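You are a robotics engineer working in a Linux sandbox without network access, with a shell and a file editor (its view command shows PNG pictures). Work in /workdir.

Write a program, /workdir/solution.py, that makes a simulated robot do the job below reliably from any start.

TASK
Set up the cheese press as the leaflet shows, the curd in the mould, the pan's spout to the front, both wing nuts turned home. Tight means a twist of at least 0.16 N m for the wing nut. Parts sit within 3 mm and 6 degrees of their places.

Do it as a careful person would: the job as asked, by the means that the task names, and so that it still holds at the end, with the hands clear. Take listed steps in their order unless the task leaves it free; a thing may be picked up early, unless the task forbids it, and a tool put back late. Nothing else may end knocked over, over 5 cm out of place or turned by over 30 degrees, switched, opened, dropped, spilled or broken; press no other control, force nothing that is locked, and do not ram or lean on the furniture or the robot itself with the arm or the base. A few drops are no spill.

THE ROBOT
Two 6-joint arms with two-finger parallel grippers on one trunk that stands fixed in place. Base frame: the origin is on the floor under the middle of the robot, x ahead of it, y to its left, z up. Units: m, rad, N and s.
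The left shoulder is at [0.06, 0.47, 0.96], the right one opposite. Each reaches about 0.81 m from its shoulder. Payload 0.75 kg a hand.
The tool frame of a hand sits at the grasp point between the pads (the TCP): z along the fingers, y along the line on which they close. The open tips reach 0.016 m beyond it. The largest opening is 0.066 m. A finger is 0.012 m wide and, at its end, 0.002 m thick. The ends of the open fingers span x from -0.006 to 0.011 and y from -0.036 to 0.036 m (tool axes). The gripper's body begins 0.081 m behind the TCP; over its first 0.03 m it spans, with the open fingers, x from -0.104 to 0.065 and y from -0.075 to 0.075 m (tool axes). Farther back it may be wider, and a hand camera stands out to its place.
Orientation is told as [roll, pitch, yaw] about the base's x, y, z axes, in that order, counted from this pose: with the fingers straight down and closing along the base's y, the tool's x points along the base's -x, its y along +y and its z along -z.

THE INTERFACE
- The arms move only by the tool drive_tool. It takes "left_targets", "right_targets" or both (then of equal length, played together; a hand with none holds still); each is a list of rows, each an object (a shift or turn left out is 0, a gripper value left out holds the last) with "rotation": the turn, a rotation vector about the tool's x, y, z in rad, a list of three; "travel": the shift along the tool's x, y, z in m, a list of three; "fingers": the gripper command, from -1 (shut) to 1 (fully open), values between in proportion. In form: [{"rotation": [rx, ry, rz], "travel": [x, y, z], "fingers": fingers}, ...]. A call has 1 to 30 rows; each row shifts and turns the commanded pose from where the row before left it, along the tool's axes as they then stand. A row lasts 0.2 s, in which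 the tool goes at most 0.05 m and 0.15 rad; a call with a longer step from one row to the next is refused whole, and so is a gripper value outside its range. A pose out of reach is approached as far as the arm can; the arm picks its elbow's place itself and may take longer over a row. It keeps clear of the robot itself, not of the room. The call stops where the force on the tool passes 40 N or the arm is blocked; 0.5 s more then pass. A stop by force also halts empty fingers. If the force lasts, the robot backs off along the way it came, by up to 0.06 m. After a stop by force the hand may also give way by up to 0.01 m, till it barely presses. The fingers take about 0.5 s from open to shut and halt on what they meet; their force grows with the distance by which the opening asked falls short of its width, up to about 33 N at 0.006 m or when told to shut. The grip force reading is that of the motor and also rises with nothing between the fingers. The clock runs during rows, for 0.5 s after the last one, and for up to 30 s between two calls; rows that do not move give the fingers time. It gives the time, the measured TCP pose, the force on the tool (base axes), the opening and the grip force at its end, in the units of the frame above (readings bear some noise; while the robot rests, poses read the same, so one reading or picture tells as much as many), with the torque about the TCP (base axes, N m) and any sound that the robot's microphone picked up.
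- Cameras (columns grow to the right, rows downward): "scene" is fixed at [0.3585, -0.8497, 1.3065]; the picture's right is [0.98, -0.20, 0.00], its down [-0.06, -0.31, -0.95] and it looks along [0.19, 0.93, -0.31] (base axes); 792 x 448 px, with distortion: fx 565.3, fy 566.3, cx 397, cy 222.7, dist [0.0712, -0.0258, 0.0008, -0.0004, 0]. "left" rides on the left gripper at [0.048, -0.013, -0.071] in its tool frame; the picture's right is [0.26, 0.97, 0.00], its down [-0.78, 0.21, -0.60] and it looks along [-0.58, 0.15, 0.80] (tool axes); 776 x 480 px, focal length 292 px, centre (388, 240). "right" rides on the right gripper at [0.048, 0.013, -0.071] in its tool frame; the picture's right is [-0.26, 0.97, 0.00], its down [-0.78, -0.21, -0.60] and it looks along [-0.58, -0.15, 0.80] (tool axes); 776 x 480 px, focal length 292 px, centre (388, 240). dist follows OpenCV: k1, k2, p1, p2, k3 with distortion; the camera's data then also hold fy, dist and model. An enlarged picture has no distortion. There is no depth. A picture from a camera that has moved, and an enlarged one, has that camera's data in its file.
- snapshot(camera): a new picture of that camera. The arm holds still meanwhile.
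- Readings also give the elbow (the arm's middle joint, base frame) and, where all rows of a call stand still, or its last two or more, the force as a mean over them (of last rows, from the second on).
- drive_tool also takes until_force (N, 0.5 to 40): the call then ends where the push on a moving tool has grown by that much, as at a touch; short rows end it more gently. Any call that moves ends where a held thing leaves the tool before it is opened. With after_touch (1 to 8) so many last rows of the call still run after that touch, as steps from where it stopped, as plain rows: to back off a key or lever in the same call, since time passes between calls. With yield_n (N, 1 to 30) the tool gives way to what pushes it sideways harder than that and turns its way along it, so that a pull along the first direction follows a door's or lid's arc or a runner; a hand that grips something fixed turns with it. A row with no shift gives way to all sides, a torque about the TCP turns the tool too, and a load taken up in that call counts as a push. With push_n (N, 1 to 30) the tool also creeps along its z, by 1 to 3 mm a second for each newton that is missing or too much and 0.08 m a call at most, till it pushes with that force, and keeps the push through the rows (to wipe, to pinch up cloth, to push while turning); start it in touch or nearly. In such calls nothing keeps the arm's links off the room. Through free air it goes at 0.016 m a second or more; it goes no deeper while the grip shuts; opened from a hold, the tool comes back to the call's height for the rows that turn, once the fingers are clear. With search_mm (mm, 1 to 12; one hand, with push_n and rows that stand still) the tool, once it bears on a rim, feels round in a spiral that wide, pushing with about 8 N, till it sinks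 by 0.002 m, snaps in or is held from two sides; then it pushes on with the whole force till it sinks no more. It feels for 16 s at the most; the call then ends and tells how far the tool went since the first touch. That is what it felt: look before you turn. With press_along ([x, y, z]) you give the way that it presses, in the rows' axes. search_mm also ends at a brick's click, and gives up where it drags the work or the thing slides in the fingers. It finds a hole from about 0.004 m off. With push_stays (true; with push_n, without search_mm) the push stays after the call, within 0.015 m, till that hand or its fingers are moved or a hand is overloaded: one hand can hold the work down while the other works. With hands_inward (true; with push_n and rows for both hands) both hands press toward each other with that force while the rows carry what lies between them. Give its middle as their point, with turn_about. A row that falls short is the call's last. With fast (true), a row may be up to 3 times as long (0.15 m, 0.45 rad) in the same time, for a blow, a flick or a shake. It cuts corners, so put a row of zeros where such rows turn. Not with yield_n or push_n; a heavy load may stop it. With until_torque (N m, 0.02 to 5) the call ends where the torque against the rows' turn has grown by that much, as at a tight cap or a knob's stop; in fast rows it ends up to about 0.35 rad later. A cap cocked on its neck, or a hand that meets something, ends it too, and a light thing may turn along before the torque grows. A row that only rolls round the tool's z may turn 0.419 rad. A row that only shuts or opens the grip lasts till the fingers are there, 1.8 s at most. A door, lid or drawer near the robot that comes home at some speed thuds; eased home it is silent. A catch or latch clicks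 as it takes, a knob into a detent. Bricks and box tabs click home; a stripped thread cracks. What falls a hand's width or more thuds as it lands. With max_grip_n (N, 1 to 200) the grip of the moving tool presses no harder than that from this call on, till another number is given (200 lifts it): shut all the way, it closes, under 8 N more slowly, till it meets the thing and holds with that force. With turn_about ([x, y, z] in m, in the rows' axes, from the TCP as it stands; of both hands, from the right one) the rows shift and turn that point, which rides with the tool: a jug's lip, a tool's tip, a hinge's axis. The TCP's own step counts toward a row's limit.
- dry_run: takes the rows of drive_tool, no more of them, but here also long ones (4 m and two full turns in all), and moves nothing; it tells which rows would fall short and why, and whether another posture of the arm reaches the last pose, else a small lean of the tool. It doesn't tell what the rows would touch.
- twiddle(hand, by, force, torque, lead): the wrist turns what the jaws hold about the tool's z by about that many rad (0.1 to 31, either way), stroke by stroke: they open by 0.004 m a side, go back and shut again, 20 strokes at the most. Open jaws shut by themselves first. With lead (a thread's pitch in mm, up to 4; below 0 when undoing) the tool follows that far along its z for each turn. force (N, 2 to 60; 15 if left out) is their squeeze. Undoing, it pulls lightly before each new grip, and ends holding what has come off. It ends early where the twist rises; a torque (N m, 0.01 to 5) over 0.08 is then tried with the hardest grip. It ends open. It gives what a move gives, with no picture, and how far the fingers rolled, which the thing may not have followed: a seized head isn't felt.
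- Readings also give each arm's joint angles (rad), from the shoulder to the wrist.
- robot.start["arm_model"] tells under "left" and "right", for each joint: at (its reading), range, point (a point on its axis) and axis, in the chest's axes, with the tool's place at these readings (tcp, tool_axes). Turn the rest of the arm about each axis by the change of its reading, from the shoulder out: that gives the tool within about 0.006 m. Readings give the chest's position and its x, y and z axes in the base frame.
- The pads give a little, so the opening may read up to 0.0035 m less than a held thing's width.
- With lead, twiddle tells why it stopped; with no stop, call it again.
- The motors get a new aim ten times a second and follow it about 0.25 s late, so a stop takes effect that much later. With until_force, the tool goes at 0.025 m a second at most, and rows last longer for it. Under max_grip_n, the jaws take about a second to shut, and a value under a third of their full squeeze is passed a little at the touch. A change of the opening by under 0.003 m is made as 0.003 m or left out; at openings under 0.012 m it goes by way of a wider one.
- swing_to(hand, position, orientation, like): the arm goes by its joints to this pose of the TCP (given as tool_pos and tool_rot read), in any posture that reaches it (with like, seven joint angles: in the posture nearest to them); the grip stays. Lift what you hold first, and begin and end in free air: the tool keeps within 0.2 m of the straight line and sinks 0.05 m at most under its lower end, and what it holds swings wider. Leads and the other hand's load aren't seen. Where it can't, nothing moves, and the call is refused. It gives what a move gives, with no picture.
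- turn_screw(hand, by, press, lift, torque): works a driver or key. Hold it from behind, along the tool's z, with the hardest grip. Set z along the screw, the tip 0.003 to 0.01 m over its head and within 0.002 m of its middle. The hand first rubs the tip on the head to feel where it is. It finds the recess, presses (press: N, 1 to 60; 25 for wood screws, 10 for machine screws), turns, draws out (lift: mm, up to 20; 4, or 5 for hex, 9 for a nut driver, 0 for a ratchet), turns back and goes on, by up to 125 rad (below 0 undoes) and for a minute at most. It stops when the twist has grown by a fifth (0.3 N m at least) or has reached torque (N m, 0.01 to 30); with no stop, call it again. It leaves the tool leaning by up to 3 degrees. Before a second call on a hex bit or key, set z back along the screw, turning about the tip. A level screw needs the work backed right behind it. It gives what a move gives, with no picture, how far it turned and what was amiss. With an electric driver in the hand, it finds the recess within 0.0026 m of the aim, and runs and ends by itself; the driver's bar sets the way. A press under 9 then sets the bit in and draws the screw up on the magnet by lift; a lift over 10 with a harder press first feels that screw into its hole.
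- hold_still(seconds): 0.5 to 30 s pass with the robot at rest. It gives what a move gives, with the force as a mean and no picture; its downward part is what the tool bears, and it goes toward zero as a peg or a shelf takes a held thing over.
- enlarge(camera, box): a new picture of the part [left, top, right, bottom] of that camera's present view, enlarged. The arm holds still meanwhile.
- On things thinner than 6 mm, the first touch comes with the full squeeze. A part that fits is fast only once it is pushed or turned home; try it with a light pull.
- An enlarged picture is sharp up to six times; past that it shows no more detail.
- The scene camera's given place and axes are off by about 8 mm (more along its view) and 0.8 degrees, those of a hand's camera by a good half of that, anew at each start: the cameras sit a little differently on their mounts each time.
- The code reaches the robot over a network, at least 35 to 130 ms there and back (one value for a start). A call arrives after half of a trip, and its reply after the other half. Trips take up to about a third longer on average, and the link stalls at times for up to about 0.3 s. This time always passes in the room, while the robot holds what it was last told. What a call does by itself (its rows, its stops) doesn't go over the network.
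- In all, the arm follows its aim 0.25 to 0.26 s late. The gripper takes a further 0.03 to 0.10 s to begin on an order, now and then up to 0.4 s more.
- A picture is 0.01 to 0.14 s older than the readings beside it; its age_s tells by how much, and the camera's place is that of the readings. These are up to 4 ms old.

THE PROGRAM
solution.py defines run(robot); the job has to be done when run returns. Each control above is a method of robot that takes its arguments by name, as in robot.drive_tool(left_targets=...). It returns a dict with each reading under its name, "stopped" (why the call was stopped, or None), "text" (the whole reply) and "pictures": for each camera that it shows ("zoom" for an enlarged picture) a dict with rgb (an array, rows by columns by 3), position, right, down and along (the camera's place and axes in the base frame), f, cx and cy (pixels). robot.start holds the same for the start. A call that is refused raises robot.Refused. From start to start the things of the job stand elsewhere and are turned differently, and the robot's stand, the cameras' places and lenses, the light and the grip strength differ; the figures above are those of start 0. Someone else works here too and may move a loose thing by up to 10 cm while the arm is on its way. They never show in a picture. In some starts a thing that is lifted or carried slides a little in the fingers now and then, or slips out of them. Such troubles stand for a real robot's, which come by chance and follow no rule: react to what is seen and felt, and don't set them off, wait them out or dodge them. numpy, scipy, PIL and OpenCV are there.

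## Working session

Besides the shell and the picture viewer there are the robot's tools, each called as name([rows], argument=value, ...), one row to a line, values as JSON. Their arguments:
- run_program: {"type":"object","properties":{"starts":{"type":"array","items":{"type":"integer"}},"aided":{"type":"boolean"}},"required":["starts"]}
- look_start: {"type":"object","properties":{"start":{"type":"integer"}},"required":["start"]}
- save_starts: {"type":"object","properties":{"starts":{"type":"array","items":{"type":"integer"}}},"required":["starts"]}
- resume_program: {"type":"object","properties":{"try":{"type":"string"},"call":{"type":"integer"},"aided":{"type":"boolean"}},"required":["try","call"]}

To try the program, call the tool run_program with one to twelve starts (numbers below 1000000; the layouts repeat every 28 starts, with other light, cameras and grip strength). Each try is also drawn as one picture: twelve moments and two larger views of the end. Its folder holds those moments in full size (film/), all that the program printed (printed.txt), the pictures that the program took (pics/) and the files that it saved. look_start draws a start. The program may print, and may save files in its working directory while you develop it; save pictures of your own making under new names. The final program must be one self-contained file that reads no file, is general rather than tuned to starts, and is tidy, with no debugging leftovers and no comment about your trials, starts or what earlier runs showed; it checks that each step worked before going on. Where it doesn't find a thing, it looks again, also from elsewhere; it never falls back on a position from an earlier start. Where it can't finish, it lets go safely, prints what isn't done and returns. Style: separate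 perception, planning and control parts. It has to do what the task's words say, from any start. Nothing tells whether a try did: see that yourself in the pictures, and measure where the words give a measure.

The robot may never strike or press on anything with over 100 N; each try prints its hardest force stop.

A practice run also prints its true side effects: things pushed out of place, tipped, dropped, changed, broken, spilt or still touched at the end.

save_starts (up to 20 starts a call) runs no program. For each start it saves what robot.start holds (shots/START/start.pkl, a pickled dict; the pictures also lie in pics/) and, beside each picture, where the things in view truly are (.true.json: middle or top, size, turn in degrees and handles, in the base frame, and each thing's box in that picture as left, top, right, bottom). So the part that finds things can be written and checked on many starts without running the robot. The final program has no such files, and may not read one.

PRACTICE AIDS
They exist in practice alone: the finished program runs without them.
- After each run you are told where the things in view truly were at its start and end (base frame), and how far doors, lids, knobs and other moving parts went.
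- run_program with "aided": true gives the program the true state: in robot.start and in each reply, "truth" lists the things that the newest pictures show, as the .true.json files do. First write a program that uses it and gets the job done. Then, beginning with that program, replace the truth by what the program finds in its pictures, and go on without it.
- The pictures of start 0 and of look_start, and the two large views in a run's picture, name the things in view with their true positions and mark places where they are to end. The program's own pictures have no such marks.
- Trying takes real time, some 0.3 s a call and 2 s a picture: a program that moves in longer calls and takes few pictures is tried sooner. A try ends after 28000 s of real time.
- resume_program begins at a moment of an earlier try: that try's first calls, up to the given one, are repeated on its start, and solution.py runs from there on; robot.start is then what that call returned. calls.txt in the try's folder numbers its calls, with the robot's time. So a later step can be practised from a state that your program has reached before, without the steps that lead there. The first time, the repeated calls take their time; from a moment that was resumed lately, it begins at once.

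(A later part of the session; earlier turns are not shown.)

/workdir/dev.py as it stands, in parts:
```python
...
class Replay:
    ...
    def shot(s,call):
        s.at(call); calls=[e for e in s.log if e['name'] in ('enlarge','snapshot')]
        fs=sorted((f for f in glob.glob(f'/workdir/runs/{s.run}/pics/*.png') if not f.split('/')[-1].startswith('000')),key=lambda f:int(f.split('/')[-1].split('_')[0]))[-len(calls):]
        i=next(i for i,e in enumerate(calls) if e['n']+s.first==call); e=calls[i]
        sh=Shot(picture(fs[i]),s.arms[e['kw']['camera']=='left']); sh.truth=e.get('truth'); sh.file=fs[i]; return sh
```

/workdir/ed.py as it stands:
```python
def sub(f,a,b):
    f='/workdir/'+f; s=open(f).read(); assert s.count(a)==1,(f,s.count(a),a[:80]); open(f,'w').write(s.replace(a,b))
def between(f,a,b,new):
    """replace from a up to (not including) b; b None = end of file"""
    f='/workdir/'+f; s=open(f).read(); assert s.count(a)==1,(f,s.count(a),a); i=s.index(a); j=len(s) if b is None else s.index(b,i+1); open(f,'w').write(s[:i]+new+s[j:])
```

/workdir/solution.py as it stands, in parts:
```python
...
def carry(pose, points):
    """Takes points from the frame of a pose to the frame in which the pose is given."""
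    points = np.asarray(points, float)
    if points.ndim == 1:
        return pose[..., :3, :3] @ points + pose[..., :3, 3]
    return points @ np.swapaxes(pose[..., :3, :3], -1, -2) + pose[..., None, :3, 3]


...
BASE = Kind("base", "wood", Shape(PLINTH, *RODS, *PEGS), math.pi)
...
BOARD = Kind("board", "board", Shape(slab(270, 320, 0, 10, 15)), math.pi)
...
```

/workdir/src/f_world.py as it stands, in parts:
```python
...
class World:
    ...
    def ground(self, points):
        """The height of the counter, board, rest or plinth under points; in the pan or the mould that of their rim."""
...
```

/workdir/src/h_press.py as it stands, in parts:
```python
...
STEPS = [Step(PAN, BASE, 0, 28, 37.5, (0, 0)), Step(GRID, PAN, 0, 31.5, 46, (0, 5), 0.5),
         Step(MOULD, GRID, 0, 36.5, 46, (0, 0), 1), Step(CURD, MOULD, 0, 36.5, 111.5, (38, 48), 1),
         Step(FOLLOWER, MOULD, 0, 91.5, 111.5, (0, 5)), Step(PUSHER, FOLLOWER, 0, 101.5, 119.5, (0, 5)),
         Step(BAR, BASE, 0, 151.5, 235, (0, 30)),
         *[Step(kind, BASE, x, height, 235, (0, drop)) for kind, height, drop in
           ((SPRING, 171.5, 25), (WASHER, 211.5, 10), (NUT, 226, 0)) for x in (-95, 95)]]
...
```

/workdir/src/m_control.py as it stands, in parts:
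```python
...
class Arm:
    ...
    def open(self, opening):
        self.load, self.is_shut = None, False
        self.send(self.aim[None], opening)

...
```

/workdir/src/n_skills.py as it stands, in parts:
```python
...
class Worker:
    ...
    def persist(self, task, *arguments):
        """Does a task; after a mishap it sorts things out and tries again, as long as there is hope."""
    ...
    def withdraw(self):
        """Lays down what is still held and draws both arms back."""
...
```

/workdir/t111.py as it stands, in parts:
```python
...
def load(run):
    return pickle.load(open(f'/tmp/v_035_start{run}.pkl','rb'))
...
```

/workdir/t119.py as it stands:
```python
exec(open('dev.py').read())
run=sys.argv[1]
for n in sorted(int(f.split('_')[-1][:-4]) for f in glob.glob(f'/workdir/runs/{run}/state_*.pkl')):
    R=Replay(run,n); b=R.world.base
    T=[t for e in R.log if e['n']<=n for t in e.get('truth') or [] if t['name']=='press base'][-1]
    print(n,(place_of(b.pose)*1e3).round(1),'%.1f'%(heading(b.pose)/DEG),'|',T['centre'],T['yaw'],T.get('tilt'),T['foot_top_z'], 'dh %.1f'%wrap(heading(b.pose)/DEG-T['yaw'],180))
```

```bash
cd /workdir && cat exp/g1.py; tail -22 exp/harness.txt | cut -c1-200; python3 lg.py 038_start104 755 782 | cut -c1-200; python3 t119.py 038_start104 | cut -c1-200 | tail -30
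```

```text
def main(w):
    checkpoint('x')
    for kind in (NUT, SPRING, BAR):
        for th in w.world.all(kind)[:2 if kind is NUT else 1]:
            for d in ([-1, 0, 0.5], [-0.3, -1, 0.7], [-0.3, 1, 0.7], [0, 0, 1]):
                try: w.look_at(th.corners, np.array(d, float), 0.2 if kind is BAR else 0.11); L('view', kind.name, w.world.things.index(th))
                except Trouble as e: L(e)
Worker.__init__ = _wi
def truth(kind): return [t for t in getattr(D.robot, 'truth_now', []) if t['name'] == TRUE_NAME[kind.name]]
_final_run = globals().get('run')
def run(robot):
    D.robot = robot = Tap(robot)
    try:
        states = _pk.loads(_zl.decompress(_b64.b64decode(STATES)))
        if 'resume' in states:
            e = robot.start; _, D.first, st = min(states['resume'], key=lambda s: norm(s[0] - np.r_[e['left_tool_pos'], e['right_tool_pos'], e['time_s'] / 1000]))
            w = Worker(robot); unpack(w, st)
            for a in w.arms: a.swing(a.q)
            main(w)
        elif states:
            s = min(states, key=lambda k: norm(np.array(k) - robot.start['pictures']['scene']['position']))
            w = Worker(robot); unpack(w, states[s])
            for a in w.arms:
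                a.swing(np.r_[a.q[0], a.q[1] - 0.3, a.q[2:4], 1.9, a.q[5]]); a.go([PARKED * a.mirror])
            main(w)
        else: _final_run(robot)
    except Exception:
        print(''.join(_tb.format_exc().splitlines(True)[-8:])); L(_tb.format_exc())
    import resource; L('end', resource.getrusage(0).ru_maxrss // 1024, 'MB'); robot.save()
#760 t1276 r2595 STROKE WING 0.3 7/9 h217.2 y140 TRUE z218 y139 b93 w44.7 Mz 0.34 
  f572 n nut .78 -0.6 -0.6 0.1 | -0 -0 3
#766 t1283 r2613 STROKE WING 0.3 2/9 h217.3 y139 TRUE z218 y138 b93 w44.7 Mz 0.48 
#774 t1291 r2629 STROKE WING 0.3 -0/9 h217.5 y139 TRUE z218 y138 b93 w44.7 Mz -0.28 row 3 (right torque grew by the amount a 
#776 t1293 r2632 turn_home step12:nut
  f574 s press .20 -7.0 -6.0 -1.1 | -0 0 1
#780 t1301 r2644 !! turn_home Lost the base was lost from sight
#780 t1301 r2644 find_again base[387 115 1034] t0
#780 t1301 r2644 look_round 
36 [481.6  66.9 915.2] 96.1 | [0.481, 0.065, 1.032] 96.0 0 [0.915, 1.15] dh 0.1
38 [481.7  66.9 914.2] 96.1 | [0.481, 0.065, 1.032] 96.0 0 [0.915, 1.15] dh 0.1
67 [389.2 115.4 915.2] 97.1 | [0.389, 0.113, 1.032] 97.0 0 [0.915, 1.15] dh 0.1
100 [389.6 115.  915.1] 97.1 | [0.389, 0.113, 1.032] 97.0 0 [0.915, 1.15] dh 0.1
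184 [389.6 114.5 915. ] 97.1 | [0.389, 0.113, 1.032] 97.0 0 [0.915, 1.15] dh 0.1
206 [389.  115.4 914.8] 97.1 | [0.389, 0.113, 1.032] 97.0 0 [0.915, 1.15] dh 0.1
241 [389.5 114.7 914.8] 97.1 | [0.389, 0.113, 1.032] 97.0 0 [0.915, 1.15] dh 0.1
265 [389.2 115.  914.5] 97.1 | [0.389, 0.113, 1.032] 97.0 0 [0.915, 1.15] dh 0.1
315 [389.7 114.6 915.2] 97.1 | [0.389, 0.113, 1.032] 97.0 0 [0.915, 1.15] dh 0.1
368 [389.6 114.6 915.4] 97.1 | [0.389, 0.113, 1.032] 97.0 0 [0.915, 1.15] dh 0.1
395 [389.4 114.4 914.8] 97.1 | [0.389, 0.113, 1.032] 97.0 0 [0.915, 1.15] dh 0.1
436 [388.8 115.1 915.1] 97.2 | [0.389, 0.113, 1.032] 97.0 0 [0.915, 1.15] dh 0.2
461 [389.5 114.5 914.5] 97.2 | [0.389, 0.113, 1.032] 97.0 0 [0.915, 1.15] dh 0.2
504 [388.8 115.2 914.6] 97.2 | [0.389, 0.113, 1.032] 97.0 0 [0.915, 1.15] dh 0.2
533 [389.3 114.7 914.5] 97.1 | [0.389, 0.113, 1.032] 97.0 0 [0.915, 1.15] dh 0.1
560 [389.6 114.  915. ] 96.9 | [0.387, 0.114, 1.032] 98.0 0 [0.915, 1.15] dh -1.1
776 [387.  115.5 915.4] 98.1 | [0.377, 0.104, 1.032] 93.0 0 [0.915, 1.15] dh 5.1
816 [377.2 105.6 915.6] 93.5 | [0.377, 0.104, 1.032] 93.0 0 [0.915, 1.15] dh 0.5
1023 [377.1 105.9 915.8] 93.5 | [0.378, 0.107, 1.032] 93.0 0 [0.915, 1.15] dh 0.5
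```

```bash
cd /workdir && cat > t128.py <<'E'
import pickle,sys,glob,numpy as np
for f in sorted(glob.glob('runs/03[78]_start*/log.pkl')):
    lg=pickle.load(open(f,'rb')); out=[]; last=None
    for e in lg:
        T={t['name']:t for t in e.get('truth') or []}
        if 'press base' in T and 'drip pan' in T and T['drip pan']['centre'][2]>T['press base']['centre'][2]-0.083 and np.hypot(*np.subtract(T['drip pan']['centre'],T['press base']['centre'])[:2])<.02:
            b=T['press base']; w=lambda t:(t['yaw']-b['yaw']+180)%360-180
            v=(round(w(T['drip pan'])),round(w(T['draining grid'])) if 'draining grid' in T and abs(T['draining grid']['centre'][2]-b['centre'][2]+.068)<.002 and np.hypot(*np.subtract(T['draining grid']['centre'],b['centre'])[:2])<.02 else None)
            if last is None or abs(v[0]-last[0])>1 or (v[1] is not None and (last[1] is None or abs(v[1]-last[1])>1)): out.append('%d:%s/%s'%(e['n'],*v)); last=(v[0],v[1] if v[1] is not None else last and last[1])
    print(f[5:18],' '.join(out[-12:]))
E
python3 t128.py
```

```text
037_start29/l 110:-1/None 142:-2/-61 169:-2/-1
037_start31/l 103:1/None 175:1/-104 231:1/-164 340:1/-1
037_start32/l 116:2/None 178:2/-1
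037_start34/l 144:-1/None 198:-1/60 245:-2/0 369:-2/-2
037_start36/l 92:-1/None 126:-1/-90 141:-1/-60 165:-1/0
037_start38/l 85:-1/None 116:-1/-1
037_start50/l 64:4/None 101:4/-165 126:3/1
037_start53/l 128:0/None
037_start54/l 125:0/None 157:0/61 184:0/1
037_start55/l 133:-2/None 174:-2/0
038_start100/ 83:1/None 125:0/-1
038_start102/ 123:0/None 155:0/0
038_start103/ 104:0/None 156:0/30 179:0/0
038_start104/ 80:-3/None 84:-1/None 128:-1/45 142:-3/None 161:-4/1 584:-4/-1
038_start107/ 67:-4/None 78:-2/None 82:-4/None 100:0/None 131:0/0
038_start85/l 151:0/None 184:-1/-45 207:-1/0
038_start95/l 204:1/None 242:0/60 270:1/0
038_start96/l 150:-3/None 207:-2/0
038_start97/l 83:2/None 118:1/0
038_start99/l 120:-2/None 156:-2/-31 186:-2/0 323:-2/-3
```

```bash
cd /workdir && cat > exp/h1.py <<'E'
def main(w):
    w.persist(w.fit, STEPS[6]); w.withdraw()
E
python3 mk.py exp/h1.py 038_start107:301 && sed -n 298,304p runs/038_start107/calls.txt | cut -c1-150
```

```text
3123 lines
298 474.6 s enlarge
299 477.6 s drive_tool
300 484.0 s drive_tool
301 485.0 s drive_tool
302 485.1 s enlarge
303 501.6 s swing_to
304 507.9 s drive_tool
```

resume_program(try="038_start107", call=301, aided=true)

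```text
start 107: the program ran to its end; ended at 572 s after 48 calls; force stops 0; side effects: none; picture: runs/039_start107/film.png
truly, at the start (base frame, m): press base middle [0.443, -0.072, 1.032], turned -2.0 degrees; drip pan middle [0.488, 0.356, 0.934], turned -90.0 degrees; draining grid middle [0.535, 0.101, 0.94], turned 11.0 degrees; cheese mould middle [0.377, 0.18, 0.962], turned 170.0 degrees; wrapped curd middle [0.344, 0.283, 0.952], turned 16.0 degrees; follower disc middle [0.317, 0.425, 0.939], turned -6.0 degrees; pusher block middle [0.426, -0.295, 0.957], turned 89.0 degrees; pressure bar middle [0.312, -0.356, 0.931], turned -87.0 degrees; press spring middle [0.39, -0.484, 0.945], turned -18.0 degrees; spring washer middle [0.461, -0.372, 0.935], turned -87.0 degrees; press spring middle [0.504, -0.476, 0.945], turned -80.0 degrees; spring washer middle [0.464, -0.437, 0.935], turned -87.0 degrees; wing nut middle [0.385, -0.238, 0.934], turned -169.0 degrees; wing nut middle [0.393, -0.412, 0.934], turned 35.0 degrees; press parts board middle [0.46, -0.352, 0.928], turned -87.0 degrees; dairy board middle [0.439, 0.272, 0.92], turned -90.0 degrees
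truly, at the end (base frame, m): press base middle [0.408, -0.077, 1.032], turned -1.0 degrees; drip pan middle [0.408, -0.09, 0.952], turned -1.0 degrees; draining grid middle [0.409, -0.076, 0.964], turned 0.0 degrees; cheese mould middle [0.408, -0.076, 0.989], turned 116.0 degrees; wrapped curd middle [0.408, -0.076, 0.979], turned -70.0 degrees; follower disc middle [0.409, -0.076, 1.021], turned 5.0 degrees; pusher block middle [0.409, -0.076, 1.049], turned 133.0 degrees; pressure bar middle [0.408, -0.076, 1.077], turned 179.0 degrees; press spring middle [0.39, -0.484, 0.945], turned -18.0 degrees; spring washer middle [0.461, -0.372, 0.935], turned -87.0 degrees; press spring middle [0.504, -0.476, 0.945], turned -80.0 degrees; spring washer middle [0.464, -0.437, 0.935], turned -87.0 degrees; wing nut middle [0.386, -0.236, 0.934], turned -171.0 degrees; wing nut middle [0.393, -0.412, 0.934], turned 35.0 degrees; press parts board middle [0.46, -0.352, 0.928], turned -87.0 degrees; dairy board middle [0.439, 0.272, 0.92], turned -90.0 degrees
truly, parts that move: baking cabinet left drawer slides from 0 (shut) to 424 (open) mm: 0 at the start, 0 to 0 on the way, 0 at the end
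```

```bash
cd /workdir && grep -v "fit[0-9]\|settle" runs/039_start107/log.txt | cut -c1-190 | head -30; python3 mk.py final && python3 lint.py; awk 'length>130{print FILENAME": "FNR": "length": "$0}' src/[a-z]_*.py; sed -n 1,45p solution.py; grep -n "#" solution.py | cut -c1-140; grep -n "open(\|print(" solution.py | cut -c1-140
```

```text
#303 t487 r585  checkpoint 303 fit  step6:bar
#303 t487 r585  fit  step6:bar
#303 t487 r589    !! plan_transfer NoWay no way to bring the bar to its place
#303 t487 r591   plan_transfer -> [<right lean 27 az -186 at [ 370. -184.  924.] c2.1> <right lean 30 az 0 at [ 406.  -75. 1071.] c2.2 FINAL>] 2s
#303 t487 r591   take  bar[ 369. -184.  934.] t14 <right lean 27 az -186 at [ 370. -184.  924.] c2.1>
#311 t510 r618    shut -> 35.7 F [1.7, 1.1, -0.3]
#313 t512 r623   plan_transfer -> [<right lean 27 az -268 at [ 557. -341.  925.] c0.1> <right lean -39 az -87 at [ 557. -341.  925.] c0.3> <right lean -40 az -180 at [ 406.  -75. 1091.] c1.0
#313 t512 r623   put_down  <right lean 27 az -268 at [ 557. -341.  925.] c0.1>
#320 t524 r642   plan_transfer -> [<right lean -40 az -87 at [ 558. -340.  925.] c0.3> <right lean -40 az -180 at [ 406.  -75. 1091.] c1.0 FINAL>] 0s
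#320 t524 r642   take  bar[ 557. -340.  935.] t0 <right lean -40 az -87 at [ 558. -340.  925.] c0.3>
#327 t536 r656    shut -> 35.7 F [10.2, -1.1, -0.8]
#329 t537 r660   plan_transfer -> [<right lean -40 az -180 at [ 406.  -75. 1086.] c0.7 FINAL>] 0s
#329 t537 r660   run right bar off [ 152.6 -264.9 -112.8]
#339 t554 r688    HOVER [-0.  -0.7] TRUE (0 0) z242 t180 y0
#347 t567 r711    check_seat right bar off [0. 0. 0.]
#348 t567 r713  checkpoint 347 withdraw 
#348 t567 r713  withdraw 
#349 t572 r717  end 199 MB
2968 lines
unused globals: ['run']
unknown attrs: ['equations', 'neighbors', 'simplices', 'detect', 'pt', 'compute', 'response', 'knnMatch', 'queryIdx', 'trainIdx', 'start', 'Refused', 'swing_to', 'drive_tool', 'enlarge']
long lines: 3 max 133
src/d_calibration.py: 83: 133:             points, looks = sift.compute(grey, [cv2.KeyPoint(*point.pt, point.size, 0, point.response) for point in unique.values()])
src/e_search.py: 71: 131:             tone = np.log(cv2.remap(cv2.GaussianBlur(np.float32(shot.rgb).mean(2), (0, 0), 1), pixels, None, cv2.INTER_LINEAR) + 8)
src/f_world.py: 166: 131:     propped = kind not in (BASE, BOARD) and world.ground(carry(pose, shape.corners * 1.1)).max() > min(ground, world.height + 0.02)
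"""Sets up the cheese press as its leaflet shows.

The file has these parts:
  GEOMETRY    poses, the arms' kinematics and the shapes of the hand and of the parts
  PERCEPTION  calibration of the arms and cameras, finding and measuring the parts
  PLANNING    grasps, regrasps, free paths and a working place for the press
  CONTROL     precise moves of the soft arms
  THE JOB     the leaflet's steps, each checked before the next

Lengths are in metres, but in millimetres in the tables of shapes. A pose is a 4 x 4 matrix.
"""
import contextlib
import copy
import functools
import itertools
import math
from dataclasses import dataclass

import cv2
import numpy as np
from numpy.linalg import inv as invert
from numpy.linalg import norm
from scipy.ndimage import distance_transform_edt, map_coordinates
from scipy.sparse import csr_matrix
from scipy.sparse.csgraph import dijkstra
from scipy.spatial import ConvexHull
from scipy.spatial.distance import cdist
from scipy.spatial.transform import Rotation

# ======================================================================================
# GEOMETRY
# ======================================================================================

MM = 0.001
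DEG = math.pi / 180
X, Y, Z = np.eye(3)
HOME = np.eye(4)


class Trouble(Exception):
    """A step did not work."""


def unit(v):
    return v / np.maximum(norm(v, axis=-1, keepdims=True), 1e-12)
30:# ======================================================================================
31:# GEOMETRY
32:# ======================================================================================
116:# ---- Kinematics: waist, shoulder, elbow, forearm roll, wrist bend, wrist roll ----------
161:# ---- Solids: each tells its edges, what it hides and how far points are from it --------
342:# ---- The hand, in the tool frame --------------------------------------------------------
350:# A finger's corners as (x, distance out from the jaw, z).
392:# ---- The parts; each stands on the origin of its frame ----------------------------------
451:# ======================================================================================
452:# PERCEPTION
453:# ======================================================================================
562:# ---- Fitting a shape's edges to pictures ----------------------------------------------
692:# ---- Calibration: the cameras against the fingers, the joints against the counter's speckles ----
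812:# How far each joint, and then the camera, may be shifted and turned from where it is thought to be.
852:# ---- Finding things: colours say where to look, edges say what is there -----------------
854:# The mean and the spread of a material's log brightness, warmth and purple tint.
947:# ---- What is known of the workplace ------------------------------------------------------
1147:# ---- Keeping track of things ---------------------------------------------------------------
1274:# ======================================================================================
1275:# PLANNING
1276:# ======================================================================================
1285:# ---- Room for the hand, and postures that suit the arm ----------------------------------
1403:# ---- Paths ------------------------------------------------------------------------------
1506:# ---- Grips ------------------------------------------------------------------------------
1575:# ---- Carrying a thing to its place, if need be by way of the counter and the other hand ----
1778:# ---- The press: its steps, the strokes that turn a nut, and a place for it within reach ----
2016:# ======================================================================================
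2017:# CONTROL
2018:# ======================================================================================
2216:# ---- Skills -----------------------------------------------------------------------------
2238:    # Getting about
2275:    # Finding things
2364:    # Taking and putting down
2504:    # Moving the base
2540:    # Seating a part
2619:    # Mishaps
2949:# ======================================================================================
2950:# THE JOB
2951:# ======================================================================================
2192:    def open(self, opening):
2265:            arm.open(opening)
2268:            arm.open(opening)
2407:                arm.open(grip.opening)
2447:        arm.open(opening)
2628:                arm.open(arm.load.width + FINGER_PLAY)
2630:                arm.open(arm.opening + FINGER_PLAY if thing else FULL_OPENING)
2645:                print(f"Mishap: {trouble}.")
2905:        arm.open(STROKE_OPENING)
2965:        print(f"Given up, because {reason}. Not done: {', '.join(task[0] for task in tasks)}.")
2967:        print("The press is set up and both wing nuts are tight.")
```

```bash
cd /workdir && sed -i -E 's/arm\.open\(/arm.open_to(/; s/def open\(self/def open_to(self/' src/[a-z]_*.py && grep -n "Arm.open\|\.open(" exp/harness.txt src/[a-z]_*.py | cut -c1-120; python3 - <<'E'
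from ed import *
sub('src/d_calibration.py','''            points, looks = sift.compute(grey, [cv2.KeyPoint(*point.pt, point.size, 0, point.response) for point in unique.values()])
''','''            upright = [cv2.KeyPoint(*point.pt, point.size, 0, point.response) for point in unique.values()]
            points, looks = sift.compute(grey, upright)
''')
sub('src/e_search.py','''            tone = np.log(cv2.remap(cv2.GaussianBlur(np.float32(shot.rgb).mean(2), (0, 0), 1), pixels, None, cv2.INTER_LINEAR) + 8)
''','''            blurred = cv2.GaussianBlur(np.float32(shot.rgb).mean(2), (0, 0), 1)
            tone = np.log(cv2.remap(blurred, pixels, None, cv2.INTER_LINEAR) + 8)
''')
sub('src/f_world.py','''    propped = kind not in (BASE, BOARD) and world.ground(carry(pose, shape.corners * 1.1)).max() > min(ground, world.height + 0.02)
''','''    flat_up_to = min(ground, world.height + 0.02)
    propped = kind not in (BASE, BOARD) and world.ground(carry(pose, shape.corners * 1.1)).max() > flat_up_to
''')
E
sed -n 68,92p src/d_calibration.py; sed -n 60,80p src/e_search.py; sed -n 158,176p src/f_world.py; python3 mk.py final && python3 lint.py && cp solution.py old/final_040.py
```

```text
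WORKPLACE = ([0.2, -0.85], [0.9, 0.85])
USUAL_COUNTER_HEIGHT = 0.91


def speckles(shot, charts):
    """The places and the looks of the most marked spots that a shot shows on the counter."""
    sift, found = cv2.SIFT_create(contrastThreshold=0.012), []
    for chart in charts:
        pixels, steepness = chart.lookup(shot, USUAL_COUNTER_HEIGHT)
        grey = cv2.remap(cv2.cvtColor(shot.rgb, cv2.COLOR_RGB2GRAY), pixels, None, cv2.INTER_LINEAR)
        mask = cv2.erode(np.uint8(steepness > 0.6), np.ones((11, 11), np.uint8))
        unique = {point.pt: point for point in (sift.detect(grey, mask) if mask.any() else ()) if point.size < 8}
        if unique:
            upright = [cv2.KeyPoint(*point.pt, point.size, 0, point.response) for point in unique.values()]
            points, looks = sift.compute(grey, upright)
            found += [(point.response, chart.spot(point.pt), look) for point, look in zip(points, looks)]
    found = sorted(found, key=lambda speckle: -speckle[0])[:1800]
    return np.array([spot for _, spot, _ in found]), np.array([look for _, _, look in found])


def common_speckles(first, second):
    """The same spots of the counter in two charts, which may lie some centimetres apart."""
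    (spots_a, looks_a), (spots_b, looks_b) = first, second
            self.levels[level] = dict(zip(self.odds[0], votes / total / 255))
        return self.levels[level][material]

    def ring_likeness(self):
        """How much each spot of the bare counter looks like a smooth ring round a hole: a washer is as dark as the counter."""
        radii = np.hypot(*np.indices((17, 17)) - 8) * self.CELL / MM
        ring = np.float32(np.interp(radii, [3.5, 5.5, 13, 15], [0, 1, 1, 0.5]))
        votes, total = 0, 0.1
        for shot in self.shots:
            pixels, steepness = self.chart.lookup(shot, self.height + 5 * MM)
            blurred = cv2.GaussianBlur(np.float32(shot.rgb).mean(2), (0, 0), 1)
            tone = np.log(cv2.remap(blurred, pixels, None, cv2.INTER_LINEAR) + 8)
            match = cv2.matchTemplate(tone, ring, cv2.TM_CCOEFF_NORMED, mask=np.float32(radii < 15.5))
            weight = (steepness > 0.4) * steepness ** 4
            votes, total = votes + weight * np.pad(np.nan_to_num(match).clip(-1, 1), 8), total + weight
        return np.float32(votes / total)

    def guesses(self, kind, floor=0.0):
        """Likely poses of a thing by its colour and outline, with their scores; the floor counts from the counter."""
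        coarse = math.ceil(kind.shape.radius / 0.045)
def measure_afresh(world, shots, kind, pose):
    """Fits a thing from a rough guess; returns it with the share of its edges that were found.

    The outline of a stout drum on its side does not tell its heading, so several are tried.
    """
    shape, centre = kind.shape, carry(pose, kind.shape.centre)
    ground = world.ground(centre)[0]
    views, others = best_views(shots, np.array([*centre[:2], ground + 0.01]), 5), world.bodies(world.all(BOARD))
    flat_up_to = min(ground, world.height + 0.02)
    propped = kind not in (BASE, BOARD) and world.ground(carry(pose, shape.corners * 1.1)).max() > flat_up_to
    tilt = 10 * DEG if propped or slant(pose) > 1 else 1 * DEG
    reach = np.clip(shape.radius / 4, 6 * MM, 12 * MM)
    spread = np.r_[reach / 2, reach / 2, 4 * MM if propped else 1 * MM, tilt, tilt, 10 * DEG]
    headings, depths = combinations(circle(8) / 2 if kind in (MOULD, CURD) and slant(pose) > 1 else [0],
                                    [0, 0.01] if ground > world.height + 0.04 else [0])
    pose, _ = max((fit_pose(views, shape, guess, spread, [reach, reach / 2, 3 * MM], others=others) for guess in
                   shift(centre - np.outer(depths, Z)) @ turn(Z, headings) @ shift(-centre) @ pose), key=lambda fit: fit[1])
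    if kind.period == 2 * math.pi:
        pose = best_heading(views, shape, pose, circle(120), others)
2971 lines
unused globals: ['run']
unknown attrs: ['equations', 'neighbors', 'simplices', 'detect', 'pt', 'response', 'compute', 'knnMatch', 'queryIdx', 'trainIdx', 'start', 'Refused', 'swing_to', 'drive_tool', 'enlarge']
long lines: 0 max 130
```

run_program(starts=[224,226,229,231,233,238,241,245,248,249], aided=false)

```text
start 224: the program ran to its end; ended at 1690 s after 956 calls; force stops 0; side effects: none; picture: runs/040_start224/film.png
truly, at the start (base frame, m): press base middle [0.567, 0.145, 1.032], turned -114.0 degrees; drip pan middle [0.601, 0.557, 0.934], turned -90.0 degrees; draining grid middle [0.678, 0.382, 0.942], turned -87.0 degrees; cheese mould middle [0.458, 0.374, 0.962], turned 139.0 degrees; wrapped curd middle [0.468, 0.487, 0.952], turned -90.0 degrees; follower disc middle [0.43, 0.602, 0.939], turned 50.0 degrees; pusher block middle [0.446, -0.113, 0.957], turned -49.0 degrees; pressure bar middle [0.644, -0.208, 0.935], turned -93.0 degrees; press spring middle [0.414, -0.193, 0.935], turned 90.0 degrees; spring washer middle [0.558, -0.224, 0.935], turned -93.0 degrees; press spring middle [0.397, -0.304, 0.923], turned -96.0 degrees; spring washer middle [0.555, -0.288, 0.935], turned -93.0 degrees; wing nut middle [0.475, -0.208, 0.934], turned 128.0 degrees; wing nut middle [0.47, -0.274, 0.937], turned -93.0 degrees; press parts board middle [0.559, -0.204, 0.928], turned -93.0 degrees; dairy board middle [0.552, 0.472, 0.92], turned -90.0 degrees
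truly, at the end (base frame, m): press base middle [0.489, 0.153, 1.032], turned -97.0 degrees; drip pan middle [0.475, 0.154, 0.952], turned -98.0 degrees; draining grid middle [0.489, 0.152, 0.964], turned -98.0 degrees; cheese mould middle [0.489, 0.152, 0.989], turned 119.0 degrees; follower disc middle [0.488, 0.152, 1.021], turned 12.0 degrees; pusher block middle [0.489, 0.152, 1.049], turned -12.0 degrees; pressure bar middle [0.489, 0.152, 1.077], turned -97.0 degrees; press spring middle [0.501, 0.245, 1.107], turned 150.0 degrees; spring washer middle [0.501, 0.246, 1.129], turned -131.0 degrees; press spring middle [0.476, 0.057, 1.107], turned -45.0 degrees; spring washer middle [0.476, 0.058, 1.129], turned -123.0 degrees; wing nut middle [0.501, 0.247, 1.145], turned 53.0 degrees; wing nut middle [0.477, 0.058, 1.145], turned -53.0 degrees; dairy board middle [0.552, 0.472, 0.92], turned -90.0 degrees
truly, parts that move: jar cabinet right drawer slides from 0 (shut) to 424 (open) mm: 0 at the start, 0 to 0 on the way, 0 at the end; baking cabinet right drawer slides from 0 (shut) to 424 (open) mm: 0 at the start, 0 to 0 on the way, 0 at the end; baking cabinet left drawer slides from 0 (shut) to 424 (open) mm: 0 at the start, 0 to 0 on the way, 0 at the end
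The press is set up and both wing nuts are tight.

start 226: the program ran to its end; ended at 1669 s after 974 calls; force stops 0; side effects: none; picture: runs/040_start226/film.png
truly, at the start (base frame, m): press base middle [0.573, 0.105, 1.032], turned -92.0 degrees; drip pan middle [0.52, 0.523, 0.934], turned 108.0 degrees; draining grid middle [0.508, 0.348, 0.942], turned -97.0 degrees; cheese mould middle [0.364, 0.352, 0.962], turned -1.0 degrees; wrapped curd middle [0.366, 0.468, 0.952], turned -4.0 degrees; follower disc middle [0.373, 0.597, 0.939], turned 30.0 degrees; pusher block middle [0.384, -0.084, 0.957], turned 178.0 degrees; pressure bar middle [0.509, -0.266, 0.935], turned 94.0 degrees; press spring middle [0.578, -0.127, 0.945], turned -60.0 degrees; spring washer middle [0.439, -0.241, 0.935], turned -93.0 degrees; press spring middle [0.396, -0.149, 0.945], turned 100.0 degrees; spring washer middle [0.436, -0.306, 0.935], turned -93.0 degrees; wing nut middle [0.335, -0.249, 0.934], turned -146.0 degrees; wing nut middle [0.345, -0.311, 0.934], turned -48.0 degrees; press parts board middle [0.439, -0.221, 0.928], turned -93.0 degrees; dairy board middle [0.453, 0.431, 0.92], turned -97.0 degrees
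truly, at the end (base frame, m): press base middle [0.374, 0.132, 1.032], turned -91.0 degrees; drip pan middle [0.36, 0.133, 0.952], turned -94.0 degrees; draining grid middle [0.374, 0.132, 0.964], turned -91.0 degrees; cheese mould middle [0.374, 0.133, 0.989], turned 52.0 degrees; follower disc middle [0.374, 0.132, 1.021], turned -41.0 degrees; pusher block middle [0.374, 0.133, 1.049], turned -167.0 degrees; pressure bar middle [0.374, 0.132, 1.077], turned 89.0 degrees; press spring middle [0.371, 0.036, 1.107], turned -1.0 degrees; spring washer middle [0.376, 0.227, 1.129], turned -17.0 degrees; press spring middle [0.376, 0.227, 1.107], turned 111.0 degrees; spring washer middle [0.371, 0.038, 1.129], turned -31.0 degrees; wing nut middle [0.376, 0.227, 1.145], turned 31.0 degrees; wing nut middle [0.371, 0.037, 1.145], turned 164.0 degrees; dairy board middle [0.453, 0.431, 0.92], turned -97.0 degrees; press parts board middle [0.44, -0.221, 0.928], turned -93.0 degrees
truly, parts that move: citrus press lever turns from 0 (shut) to 112 (open) degrees: -0 at the start, -0 to -0 on the way, -0 at the end
The press is set up and both wing nuts are tight.

start 229: the program ran to its end; ended at 1910 s after 1016 calls; force stops 0; side effects: none; picture: runs/040_start229/film.png
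truly, at the start (base frame, m): press base middle [0.539, 0.129, 1.032], turned -84.0 degrees; drip pan middle [0.552, 0.556, 0.934], turned -93.0 degrees; draining grid middle [0.556, 0.356, 0.942], turned 91.0 degrees; cheese mould middle [0.419, 0.378, 0.962], turned -93.0 degrees; wrapped curd middle [0.415, 0.493, 0.952], turned -93.0 degrees; follower disc middle [0.422, 0.654, 0.936], turned 4.0 degrees; pusher block middle [0.466, -0.117, 0.957], turned -9.0 degrees; pressure bar middle [0.468, -0.367, 0.933], turned -166.0 degrees; press spring middle [0.361, -0.049, 0.935], turned 80.0 degrees; spring washer middle [0.512, -0.216, 0.935], turned -90.0 degrees; press spring middle [0.625, -0.117, 0.945], turned -176.0 degrees; spring washer middle [0.513, -0.281, 0.935], turned -90.0 degrees; wing nut middle [0.422, -0.211, 0.934], turned 39.0 degrees; wing nut middle [0.428, -0.272, 0.937], turned -90.0 degrees; press parts board middle [0.512, -0.196, 0.928], turned -90.0 degrees; dairy board middle [0.499, 0.474, 0.92], turned -93.0 degrees
truly, at the end (base frame, m): press base middle [0.416, 0.145, 1.032], turned -88.0 degrees; drip pan middle [0.402, 0.145, 0.952], turned -88.0 degrees; draining grid middle [0.417, 0.146, 0.964], turned -88.0 degrees; cheese mould middle [0.418, 0.146, 0.989], turned -35.0 degrees; follower disc middle [0.417, 0.147, 1.021], turned -69.0 degrees; pusher block middle [0.417, 0.147, 1.049], turned 38.0 degrees; pressure bar middle [0.417, 0.146, 1.077], turned -88.0 degrees; press spring middle [0.413, 0.241, 1.107], turned 101.0 degrees; spring washer middle [0.413, 0.241, 1.129], turned -144.0 degrees; press spring middle [0.421, 0.052, 1.107], turned 160.0 degrees; spring washer middle [0.42, 0.051, 1.129], turned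 -56.0 degrees; wing nut middle [0.412, 0.24, 1.145], turned -12.0 degrees; wing nut middle [0.42, 0.05, 1.145], turned -43.0 degrees; dairy board middle [0.499, 0.474, 0.92], turned -93.0 degrees
truly, parts that move: citrus press lever turns from 0 (shut) to 112 (open) degrees: -0 at the start, -0 to -0 on the way, -0 at the end; baking cabinet right drawer slides from 0 (shut) to 424 (open) mm: 0 at the start, 0 to 0 on the way, 0 at the end; baking cabinet left drawer slides from 0 (shut) to 424 (open) mm: 0 at the start, 0 to 0 on the way, 0 at the end
Mishap: the washer was lost from sight.
The press is set up and both wing nuts are tight.

start 231: the program ran to its end; ended at 1638 s after 945 calls; force stops 0; side effects: none; picture: runs/040_start231/film.png
truly, at the start (base frame, m): press base middle [0.441, -0.012, 1.032], turned -6.0 degrees; drip pan middle [0.509, 0.42, 0.934], turned -88.0 degrees; draining grid middle [0.591, 0.206, 0.942], turned -139.0 degrees; cheese mould middle [0.404, 0.254, 0.962], turned 10.0 degrees; wrapped curd middle [0.378, 0.346, 0.952], turned -88.0 degrees; follower disc middle [0.315, 0.443, 0.937], turned -52.0 degrees; pusher block middle [0.331, -0.301, 0.957], turned 152.0 degrees; pressure bar middle [0.549, -0.325, 0.935], turned -87.0 degrees; press spring middle [0.318, -0.387, 0.935], turned -135.0 degrees; spring washer middle [0.465, -0.349, 0.935], turned -87.0 degrees; press spring middle [0.459, -0.173, 0.945], turned -163.0 degrees; spring washer middle [0.468, -0.414, 0.935], turned -87.0 degrees; wing nut middle [0.378, -0.313, 0.937], turned -87.0 degrees; wing nut middle [0.404, -0.489, 0.934], turned 21.0 degrees; press parts board middle [0.464, -0.329, 0.928], turned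 -87.0 degrees; dairy board middle [0.464, 0.333, 0.92], turned -88.0 degrees
truly, at the end (base frame, m): press base middle [0.397, -0.021, 1.032], turned -102.0 degrees; drip pan middle [0.383, -0.019, 0.952], turned -101.0 degrees; draining grid middle [0.397, -0.023, 0.964], turned -102.0 degrees; cheese mould middle [0.396, -0.023, 0.989], turned 41.0 degrees; follower disc middle [0.397, -0.023, 1.021], turned 116.0 degrees; pusher block middle [0.397, -0.022, 1.049], turned -10.0 degrees; pressure bar middle [0.397, -0.022, 1.077], turned -102.0 degrees; press spring middle [0.377, -0.115, 1.107], turned -176.0 degrees; press spring middle [0.416, 0.071, 1.107], turned -100.0 degrees; spring washer middle [0.378, -0.114, 1.129], turned -40.0 degrees; wing nut middle [0.378, -0.114, 1.145], turned 139.0 degrees; dairy board middle [0.464, 0.333, 0.92], turned -88.0 degrees; press parts board middle [0.464, -0.329, 0.928], turned -87.0 degrees
truly, parts that move: baking cabinet right drawer slides from 0 (shut) to 424 (open) mm: 0 at the start, 0 to 0 on the way, 0 at the end; baking cabinet left drawer slides from 0 (shut) to 424 (open) mm: 0 at the start, 0 to 0 on the way, 0 at the end; jar cabinet right drawer slides from 0 (shut) to 424 (open) mm: 0 at the start, 0 to 0 on the way, 0 at the end
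Mishap: the pan was lost from sight.
The press is set up and both wing nuts are tight.

start 233: the program ran to its end; ended at 1791 s after 1012 calls; force stops 0; side effects: none; picture: runs/040_start233/film.png
truly, at the start (base frame, m): press base middle [0.451, 0.134, 1.032], turned 153.0 degrees; drip pan middle [0.507, 0.552, 0.934], turned -9.0 degrees; draining grid middle [0.512, 0.367, 0.942], turned -21.0 degrees; cheese mould middle [0.372, 0.365, 0.962], turned -89.0 degrees; wrapped curd middle [0.359, 0.48, 0.952], turned -89.0 degrees; follower disc middle [0.314, 0.613, 0.939], turned -82.0 degrees; pusher block middle [0.402, -0.086, 0.957], turned 103.0 degrees; pressure bar middle [0.551, -0.242, 0.935], turned 83.0 degrees; press spring middle [0.48, -0.369, 0.935], turned -165.0 degrees; spring washer middle [0.443, -0.197, 0.935], turned -92.0 degrees; press spring middle [0.314, -0.213, 0.945], turned -121.0 degrees; spring washer middle [0.44, -0.262, 0.935], turned -92.0 degrees; wing nut middle [0.36, -0.153, 0.937], turned -92.0 degrees; wing nut middle [0.338, -0.317, 0.934], turned 49.0 degrees; press parts board middle [0.444, -0.177, 0.928], turned -92.0 degrees; dairy board middle [0.445, 0.467, 0.92], turned -89.0 degrees
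truly, at the end (base frame, m): press base middle [0.416, 0.122, 1.032], turned -170.0 degrees; drip pan middle [0.414, 0.136, 0.952], turned -172.0 degrees; draining grid middle [0.417, 0.122, 0.964], turned -170.0 degrees; cheese mould middle [0.416, 0.123, 0.989], turned -118.0 degrees; follower disc middle [0.416, 0.122, 1.021], turned -101.0 degrees; pusher block middle [0.415, 0.122, 1.049], turned 68.0 degrees; pressure bar middle [0.415, 0.122, 1.077], turned 11.0 degrees; press spring middle [0.322, 0.106, 1.107], turned 161.0 degrees; spring washer middle [0.509, 0.139, 1.129], turned -80.0 degrees; press spring middle [0.508, 0.139, 1.107], turned -118.0 degrees; spring washer middle [0.322, 0.105, 1.129], turned -3.0 degrees; wing nut middle [0.509, 0.139, 1.145], turned -124.0 degrees; wing nut middle [0.322, 0.105, 1.145], turned 160.0 degrees; dairy board middle [0.445, 0.467, 0.92], turned -89.0 degrees
truly, parts that move: citrus press lever turns from 0 (shut) to 112 (open) degrees: -0 at the start, -0 to -0 on the way, -0 at the end; jar cabinet right drawer slides from 0 (shut) to 424 (open) mm: 0 at the start, 0 to 0 on the way, 0 at the end
Mishap: the nut was lost from sight.
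Mishap: the base was lost from sight.
The press is set up and both wing nuts are tight.

start 238: the program ran to its end; ended at 1905 s after 1039 calls; force stops 0; side effects: none; picture: runs/040_start238/film.png
truly, at the start (base frame, m): press base middle [0.56, -0.08, 1.032], turned -90.0 degrees; drip pan middle [0.608, 0.35, 0.934], turned -90.0 degrees; draining grid middle [0.677, 0.119, 0.942], turned -98.0 degrees; cheese mould middle [0.485, 0.165, 0.962], turned -90.0 degrees; wrapped curd middle [0.475, 0.28, 0.952], turned -90.0 degrees; follower disc middle [0.467, 0.469, 0.929], turned -161.0 degrees; pusher block middle [0.7, -0.186, 0.933], turned -21.0 degrees; pressure bar middle [0.632, -0.409, 0.935], turned -89.0 degrees; press spring middle [0.513, -0.312, 0.945], turned -166.0 degrees; spring washer middle [0.547, -0.43, 0.935], turned -89.0 degrees; press spring middle [0.428, -0.224, 0.923], turned 2.0 degrees; spring washer middle [0.548, -0.495, 0.935], turned -89.0 degrees; wing nut middle [0.462, -0.392, 0.937], turned -89.0 degrees; wing nut middle [0.465, -0.56, 0.934], turned -99.0 degrees; dairy board middle [0.56, 0.265, 0.92], turned -90.0 degrees; press parts board middle [0.547, -0.41, 0.928], turned -89.0 degrees
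truly, at the end (base frame, m): press base middle [0.461, -0.041, 1.032], turned -93.0 degrees; drip pan middle [0.446, -0.041, 0.952], turned -93.0 degrees; draining grid middle [0.461, -0.042, 0.964], turned -93.0 degrees; cheese mould middle [0.461, -0.042, 0.989], turned -119.0 degrees; pusher block middle [0.46, -0.041, 1.049], turned -104.0 degrees; pressure bar middle [0.46, -0.041, 1.077], turned -93.0 degrees; press spring middle [0.457, -0.136, 1.107], turned -168.0 degrees; spring washer middle [0.465, 0.054, 1.129], turned -62.0 degrees; press spring middle [0.465, 0.054, 1.107], turned 94.0 degrees; spring washer middle [0.456, -0.136, 1.129], turned -17.0 degrees; wing nut middle [0.465, 0.054, 1.145], turned -33.0 degrees; wing nut middle [0.456, -0.136, 1.145], turned 177.0 degrees; press parts board middle [0.547, -0.412, 0.928], turned -89.0 degrees
truly, parts that move: jar cabinet right drawer slides from 0 (shut) to 424 (open) mm: 0 at the start, 0 to 0 on the way, 0 at the end; baking cabinet left drawer slides from 0 (shut) to 424 (open) mm: 0 at the start, 0 to 0 on the way, 0 at the end; baking cabinet right drawer slides from 0 (shut) to 424 (open) mm: 0 at the start, 0 to 0 on the way, 0 at the end
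Mishap: no free way for the left arm.
Mishap: the washer keeps sliding in the fingers.
The press is set up and both wing nuts are tight.

start 241: the program ran to its end; ended at 1712 s after 957 calls; force stops 0; side effects: none; picture: runs/040_start241/film.png
truly, at the start (base frame, m): press base middle [0.485, -0.035, 1.032], turned -7.0 degrees; drip pan middle [0.496, 0.381, 0.934], turned 149.0 degrees; draining grid middle [0.609, 0.189, 0.941], turned 110.0 degrees; cheese mould middle [0.395, 0.174, 0.962], turned -86.0 degrees; wrapped curd middle [0.357, 0.301, 0.952], turned -2.0 degrees; follower disc middle [0.338, 0.437, 0.938], turned -87.0 degrees; pusher block middle [0.394, -0.193, 0.957], turned -46.0 degrees; pressure bar middle [0.529, -0.363, 0.935], turned 93.0 degrees; press spring middle [0.307, -0.512, 0.923], turned 107.0 degrees; spring washer middle [0.46, -0.365, 0.935], turned -90.0 degrees; press spring middle [0.313, -0.17, 0.935], turned 16.0 degrees; spring washer middle [0.46, -0.43, 0.935], turned -90.0 degrees; wing nut middle [0.386, -0.417, 0.934], turned -150.0 degrees; wing nut middle [0.406, -0.527, 0.927], turned 174.0 degrees; press parts board middle [0.46, -0.345, 0.928], turned -90.0 degrees; dairy board middle [0.463, 0.279, 0.92], turned -86.0 degrees
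truly, at the end (base frame, m): press base middle [0.379, -0.032, 1.032], turned 85.0 degrees; drip pan middle [0.393, -0.032, 0.952], turned 84.0 degrees; cheese mould middle [0.38, -0.032, 0.989], turned -111.0 degrees; follower disc middle [0.379, -0.032, 1.021], turned -168.0 degrees; pusher block middle [0.379, -0.032, 1.049], turned -112.0 degrees; pressure bar middle [0.38, -0.032, 1.077], turned 85.0 degrees; press spring middle [0.388, 0.062, 1.107], turned -162.0 degrees; spring washer middle [0.372, -0.126, 1.129], turned -35.0 degrees; press spring middle [0.373, -0.127, 1.107], turned 30.0 degrees; spring washer middle [0.387, 0.063, 1.129], turned -7.0 degrees; wing nut middle [0.371, -0.126, 1.145], turned 145.0 degrees; wing nut middle [0.387, 0.063, 1.145], turned 145.0 degrees; press parts board middle [0.46, -0.346, 0.928], turned -90.0 degrees; dairy board middle [0.461, 0.282, 0.92], turned -87.0 degrees
truly, parts that move: citrus press lever turns from 0 (shut) to 112 (open) degrees: -0 at the start, -0 to -0 on the way, -0 at the end; baking cabinet right drawer slides from 0 (shut) to 424 (open) mm: 0 at the start, 0 to 0 on the way, 0 at the end; baking cabinet left drawer slides from 0 (shut) to 424 (open) mm: 0 at the start, 0 to 0 on the way, 0 at the end; jar cabinet right drawer slides from 0 (shut) to 424 (open) mm: 0 at the start, 0 to 0 on the way, 0 at the end
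The press is set up and both wing nuts are tight.

start 245: the program ran to its end; ended at 1715 s after 1003 calls; force stops 0; side effects: none; picture: runs/040_start245/film.png
truly, at the start (base frame, m): press base middle [0.543, 0.105, 1.032], turned 26.0 degrees; drip pan middle [0.513, 0.518, 0.934], turned -89.0 degrees; draining grid middle [0.597, 0.308, 0.942], turned 7.0 degrees; cheese mould middle [0.398, 0.321, 0.962], turned 91.0 degrees; wrapped curd middle [0.382, 0.446, 0.952], turned -89.0 degrees; follower disc middle [0.334, 0.567, 0.939], turned 156.0 degrees; pusher block middle [0.404, -0.125, 0.957], turned 172.0 degrees; pressure bar middle [0.537, -0.24, 0.935], turned -108.0 degrees; press spring middle [0.396, -0.168, 0.945], turned 168.0 degrees; spring washer middle [0.458, -0.231, 0.935], turned -95.0 degrees; press spring middle [0.415, -0.382, 0.935], turned 18.0 degrees; spring washer middle [0.453, -0.296, 0.935], turned -95.0 degrees; wing nut middle [0.393, -0.214, 0.934], turned -21.0 degrees; wing nut middle [0.373, -0.309, 0.934], turned 174.0 degrees; press parts board middle [0.46, -0.211, 0.928], turned -95.0 degrees; dairy board middle [0.467, 0.432, 0.92], turned -89.0 degrees
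truly, at the end (base frame, m): press base middle [0.428, 0.14, 1.032], turned 31.0 degrees; drip pan middle [0.435, 0.128, 0.952], turned 27.0 degrees; draining grid middle [0.429, 0.14, 0.964], turned 30.0 degrees; cheese mould middle [0.428, 0.141, 0.989], turned 31.0 degrees; follower disc middle [0.428, 0.14, 1.021], turned 82.0 degrees; pusher block middle [0.428, 0.14, 1.049], turned 173.0 degrees; pressure bar middle [0.428, 0.14, 1.077], turned 31.0 degrees; press spring middle [0.347, 0.092, 1.107], turned -101.0 degrees; spring washer middle [0.346, 0.092, 1.129], turned -20.0 degrees; press spring middle [0.51, 0.188, 1.107], turned 63.0 degrees; spring washer middle [0.51, 0.189, 1.129], turned -62.0 degrees; wing nut middle [0.346, 0.092, 1.145], turned 151.0 degrees; wing nut middle [0.509, 0.189, 1.145], turned 47.0 degrees; dairy board middle [0.467, 0.432, 0.92], turned -89.0 degrees
truly, parts that move: citrus press lever turns from 0 (shut) to 112 (open) degrees: -0 at the start, -0 to -0 on the way, -0 at the end; baking cabinet left drawer slides from 0 (shut) to 424 (open) mm: 0 at the start, 0 to 0 on the way, 0 at the end; baking cabinet right drawer slides from 0 (shut) to 424 (open) mm: 0 at the start, 0 to 0 on the way, 0 at the end; jar cabinet right drawer slides from 0 (shut) to 424 (open) mm: 0 at the start, 0 to 0 on the way, 0 at the end; tortilla press lever turns from 0 (shut) to 112 (open) degrees: -0 at the start, -0 to -0 on the way, -0 at the end
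The press is set up and both wing nuts are tight.

start 248: the program ran to its end; ended at 1630 s after 900 calls; force stops 0; side effects: none; picture: runs/040_start248/film.png
truly, at the start (base frame, m): press base middle [0.531, 0.04, 1.032], turned -22.0 degrees; drip pan middle [0.509, 0.444, 0.934], turned -90.0 degrees; draining grid middle [0.592, 0.258, 0.942], turned -128.0 degrees; cheese mould middle [0.368, 0.274, 0.962], turned 110.0 degrees; wrapped curd middle [0.316, 0.392, 0.951], turned 121.0 degrees; follower disc middle [0.327, 0.55, 0.934], turned -165.0 degrees; pusher block middle [0.341, -0.384, 0.957], turned 11.0 degrees; pressure bar middle [0.536, -0.323, 0.935], turned -87.0 degrees; press spring middle [0.497, -0.136, 0.923], turned -176.0 degrees; spring washer middle [0.452, -0.348, 0.935], turned -87.0 degrees; press spring middle [0.398, -0.25, 0.945], turned -122.0 degrees; spring washer middle [0.456, -0.412, 0.935], turned -87.0 degrees; wing nut middle [0.333, -0.294, 0.934], turned 122.0 degrees; wing nut middle [0.36, -0.434, 0.934], turned 12.0 degrees; dairy board middle [0.461, 0.359, 0.92], turned -90.0 degrees; press parts board middle [0.451, -0.328, 0.928], turned -87.0 degrees
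truly, at the end (base frame, m): press base middle [0.385, -0.021, 1.032], turned -98.0 degrees; drip pan middle [0.371, -0.02, 0.952], turned -99.0 degrees; draining grid middle [0.385, -0.021, 0.964], turned -99.0 degrees; cheese mould middle [0.385, -0.02, 0.989], turned 131.0 degrees; follower disc middle [0.385, -0.02, 1.021], turned 84.0 degrees; pusher block middle [0.385, -0.021, 1.049], turned -131.0 degrees; pressure bar middle [0.386, -0.02, 1.077], turned -98.0 degrees; press spring middle [0.399, 0.074, 1.107], turned -75.0 degrees; spring washer middle [0.399, 0.073, 1.129], turned -38.0 degrees; press spring middle [0.373, -0.114, 1.107], turned -100.0 degrees; spring washer middle [0.373, -0.115, 1.129], turned -38.0 degrees; wing nut middle [0.398, 0.073, 1.145], turned 126.0 degrees; wing nut middle [0.372, -0.115, 1.145], turned 133.0 degrees; dairy board middle [0.461, 0.359, 0.92], turned -90.0 degrees; press parts board middle [0.451, -0.328, 0.928], turned -87.0 degrees
truly, parts that move: baking cabinet right drawer slides from 0 (shut) to 424 (open) mm: 0 at the start, 0 to 0 on the way, 0 at the end; baking cabinet left drawer slides from 0 (shut) to 424 (open) mm: 0 at the start, 0 to 0 on the way, 0 at the end; jar cabinet right drawer slides from 0 (shut) to 424 (open) mm: 0 at the start, 0 to 0 on the way, 0 at the end
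The press is set up and both wing nuts are tight.

start 249: the program ran to its end; ended at 1772 s after 934 calls; force stops 0; side effects: none; picture: runs/040_start249/film.png
truly, at the start (base frame, m): press base middle [0.447, 0.019, 1.032], turned 155.0 degrees; drip pan middle [0.509, 0.448, 0.934], turned -91.0 degrees; draining grid middle [0.59, 0.285, 0.942], turned 127.0 degrees; cheese mould middle [0.383, 0.265, 0.962], turned -91.0 degrees; wrapped curd middle [0.375, 0.38, 0.952], turned -91.0 degrees; follower disc middle [0.346, 0.497, 0.939], turned -70.0 degrees; pusher block middle [0.326, -0.153, 0.933], turned 2.0 degrees; pressure bar middle [0.539, -0.336, 0.935], turned -88.0 degrees; press spring middle [0.489, -0.413, 0.945], turned -51.0 degrees; spring washer middle [0.45, -0.405, 0.935], turned -89.0 degrees; press spring middle [0.39, -0.335, 0.945], turned 59.0 degrees; spring washer middle [0.451, -0.47, 0.935], turned -89.0 degrees; wing nut middle [0.378, -0.415, 0.934], turned 20.0 degrees; wing nut middle [0.372, -0.518, 0.934], turned 104.0 degrees; dairy board middle [0.46, 0.363, 0.92], turned -91.0 degrees; press parts board middle [0.45, -0.385, 0.928], turned -89.0 degrees
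truly, at the end (base frame, m): press base middle [0.37, -0.045, 1.032], turned 97.0 degrees; drip pan middle [0.384, -0.043, 0.952], turned 97.0 degrees; draining grid middle [0.371, -0.044, 0.964], turned 97.0 degrees; cheese mould middle [0.37, -0.045, 0.989], turned -115.0 degrees; follower disc middle [0.37, -0.046, 1.021], turned -153.0 degrees; pusher block middle [0.369, -0.046, 1.049], turned 95.0 degrees; pressure bar middle [0.37, -0.046, 1.077], turned 97.0 degrees; press spring middle [0.357, 0.047, 1.107], turned 150.0 degrees; spring washer middle [0.382, -0.14, 1.129], turned -53.0 degrees; press spring middle [0.382, -0.141, 1.107], turned 63.0 degrees; spring washer middle [0.357, 0.048, 1.129], turned 18.0 degrees; wing nut middle [0.382, -0.139, 1.145], turned 143.0 degrees; wing nut middle [0.357, 0.049, 1.145], turned 157.0 degrees; press parts board middle [0.45, -0.385, 0.928], turned -89.0 degrees; dairy board middle [0.46, 0.364, 0.92], turned -91.0 degrees
truly, parts that move: baking cabinet left drawer slides from 0 (shut) to 424 (open) mm: 0 at the start, 0 to 0 on the way, 0 at the end; baking cabinet right drawer slides from 0 (shut) to 424 (open) mm: 0 at the start, 0 to 0 on the way, 0 at the end; jar cabinet right drawer slides from 0 (shut) to 424 (open) mm: 0 at the start, 0 to 0 on the way, 0 at the end
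Mishap: the spring does not sit right.
Mishap: the spring was lost from sight.
The press is set up and both wing nuts are tight.
```

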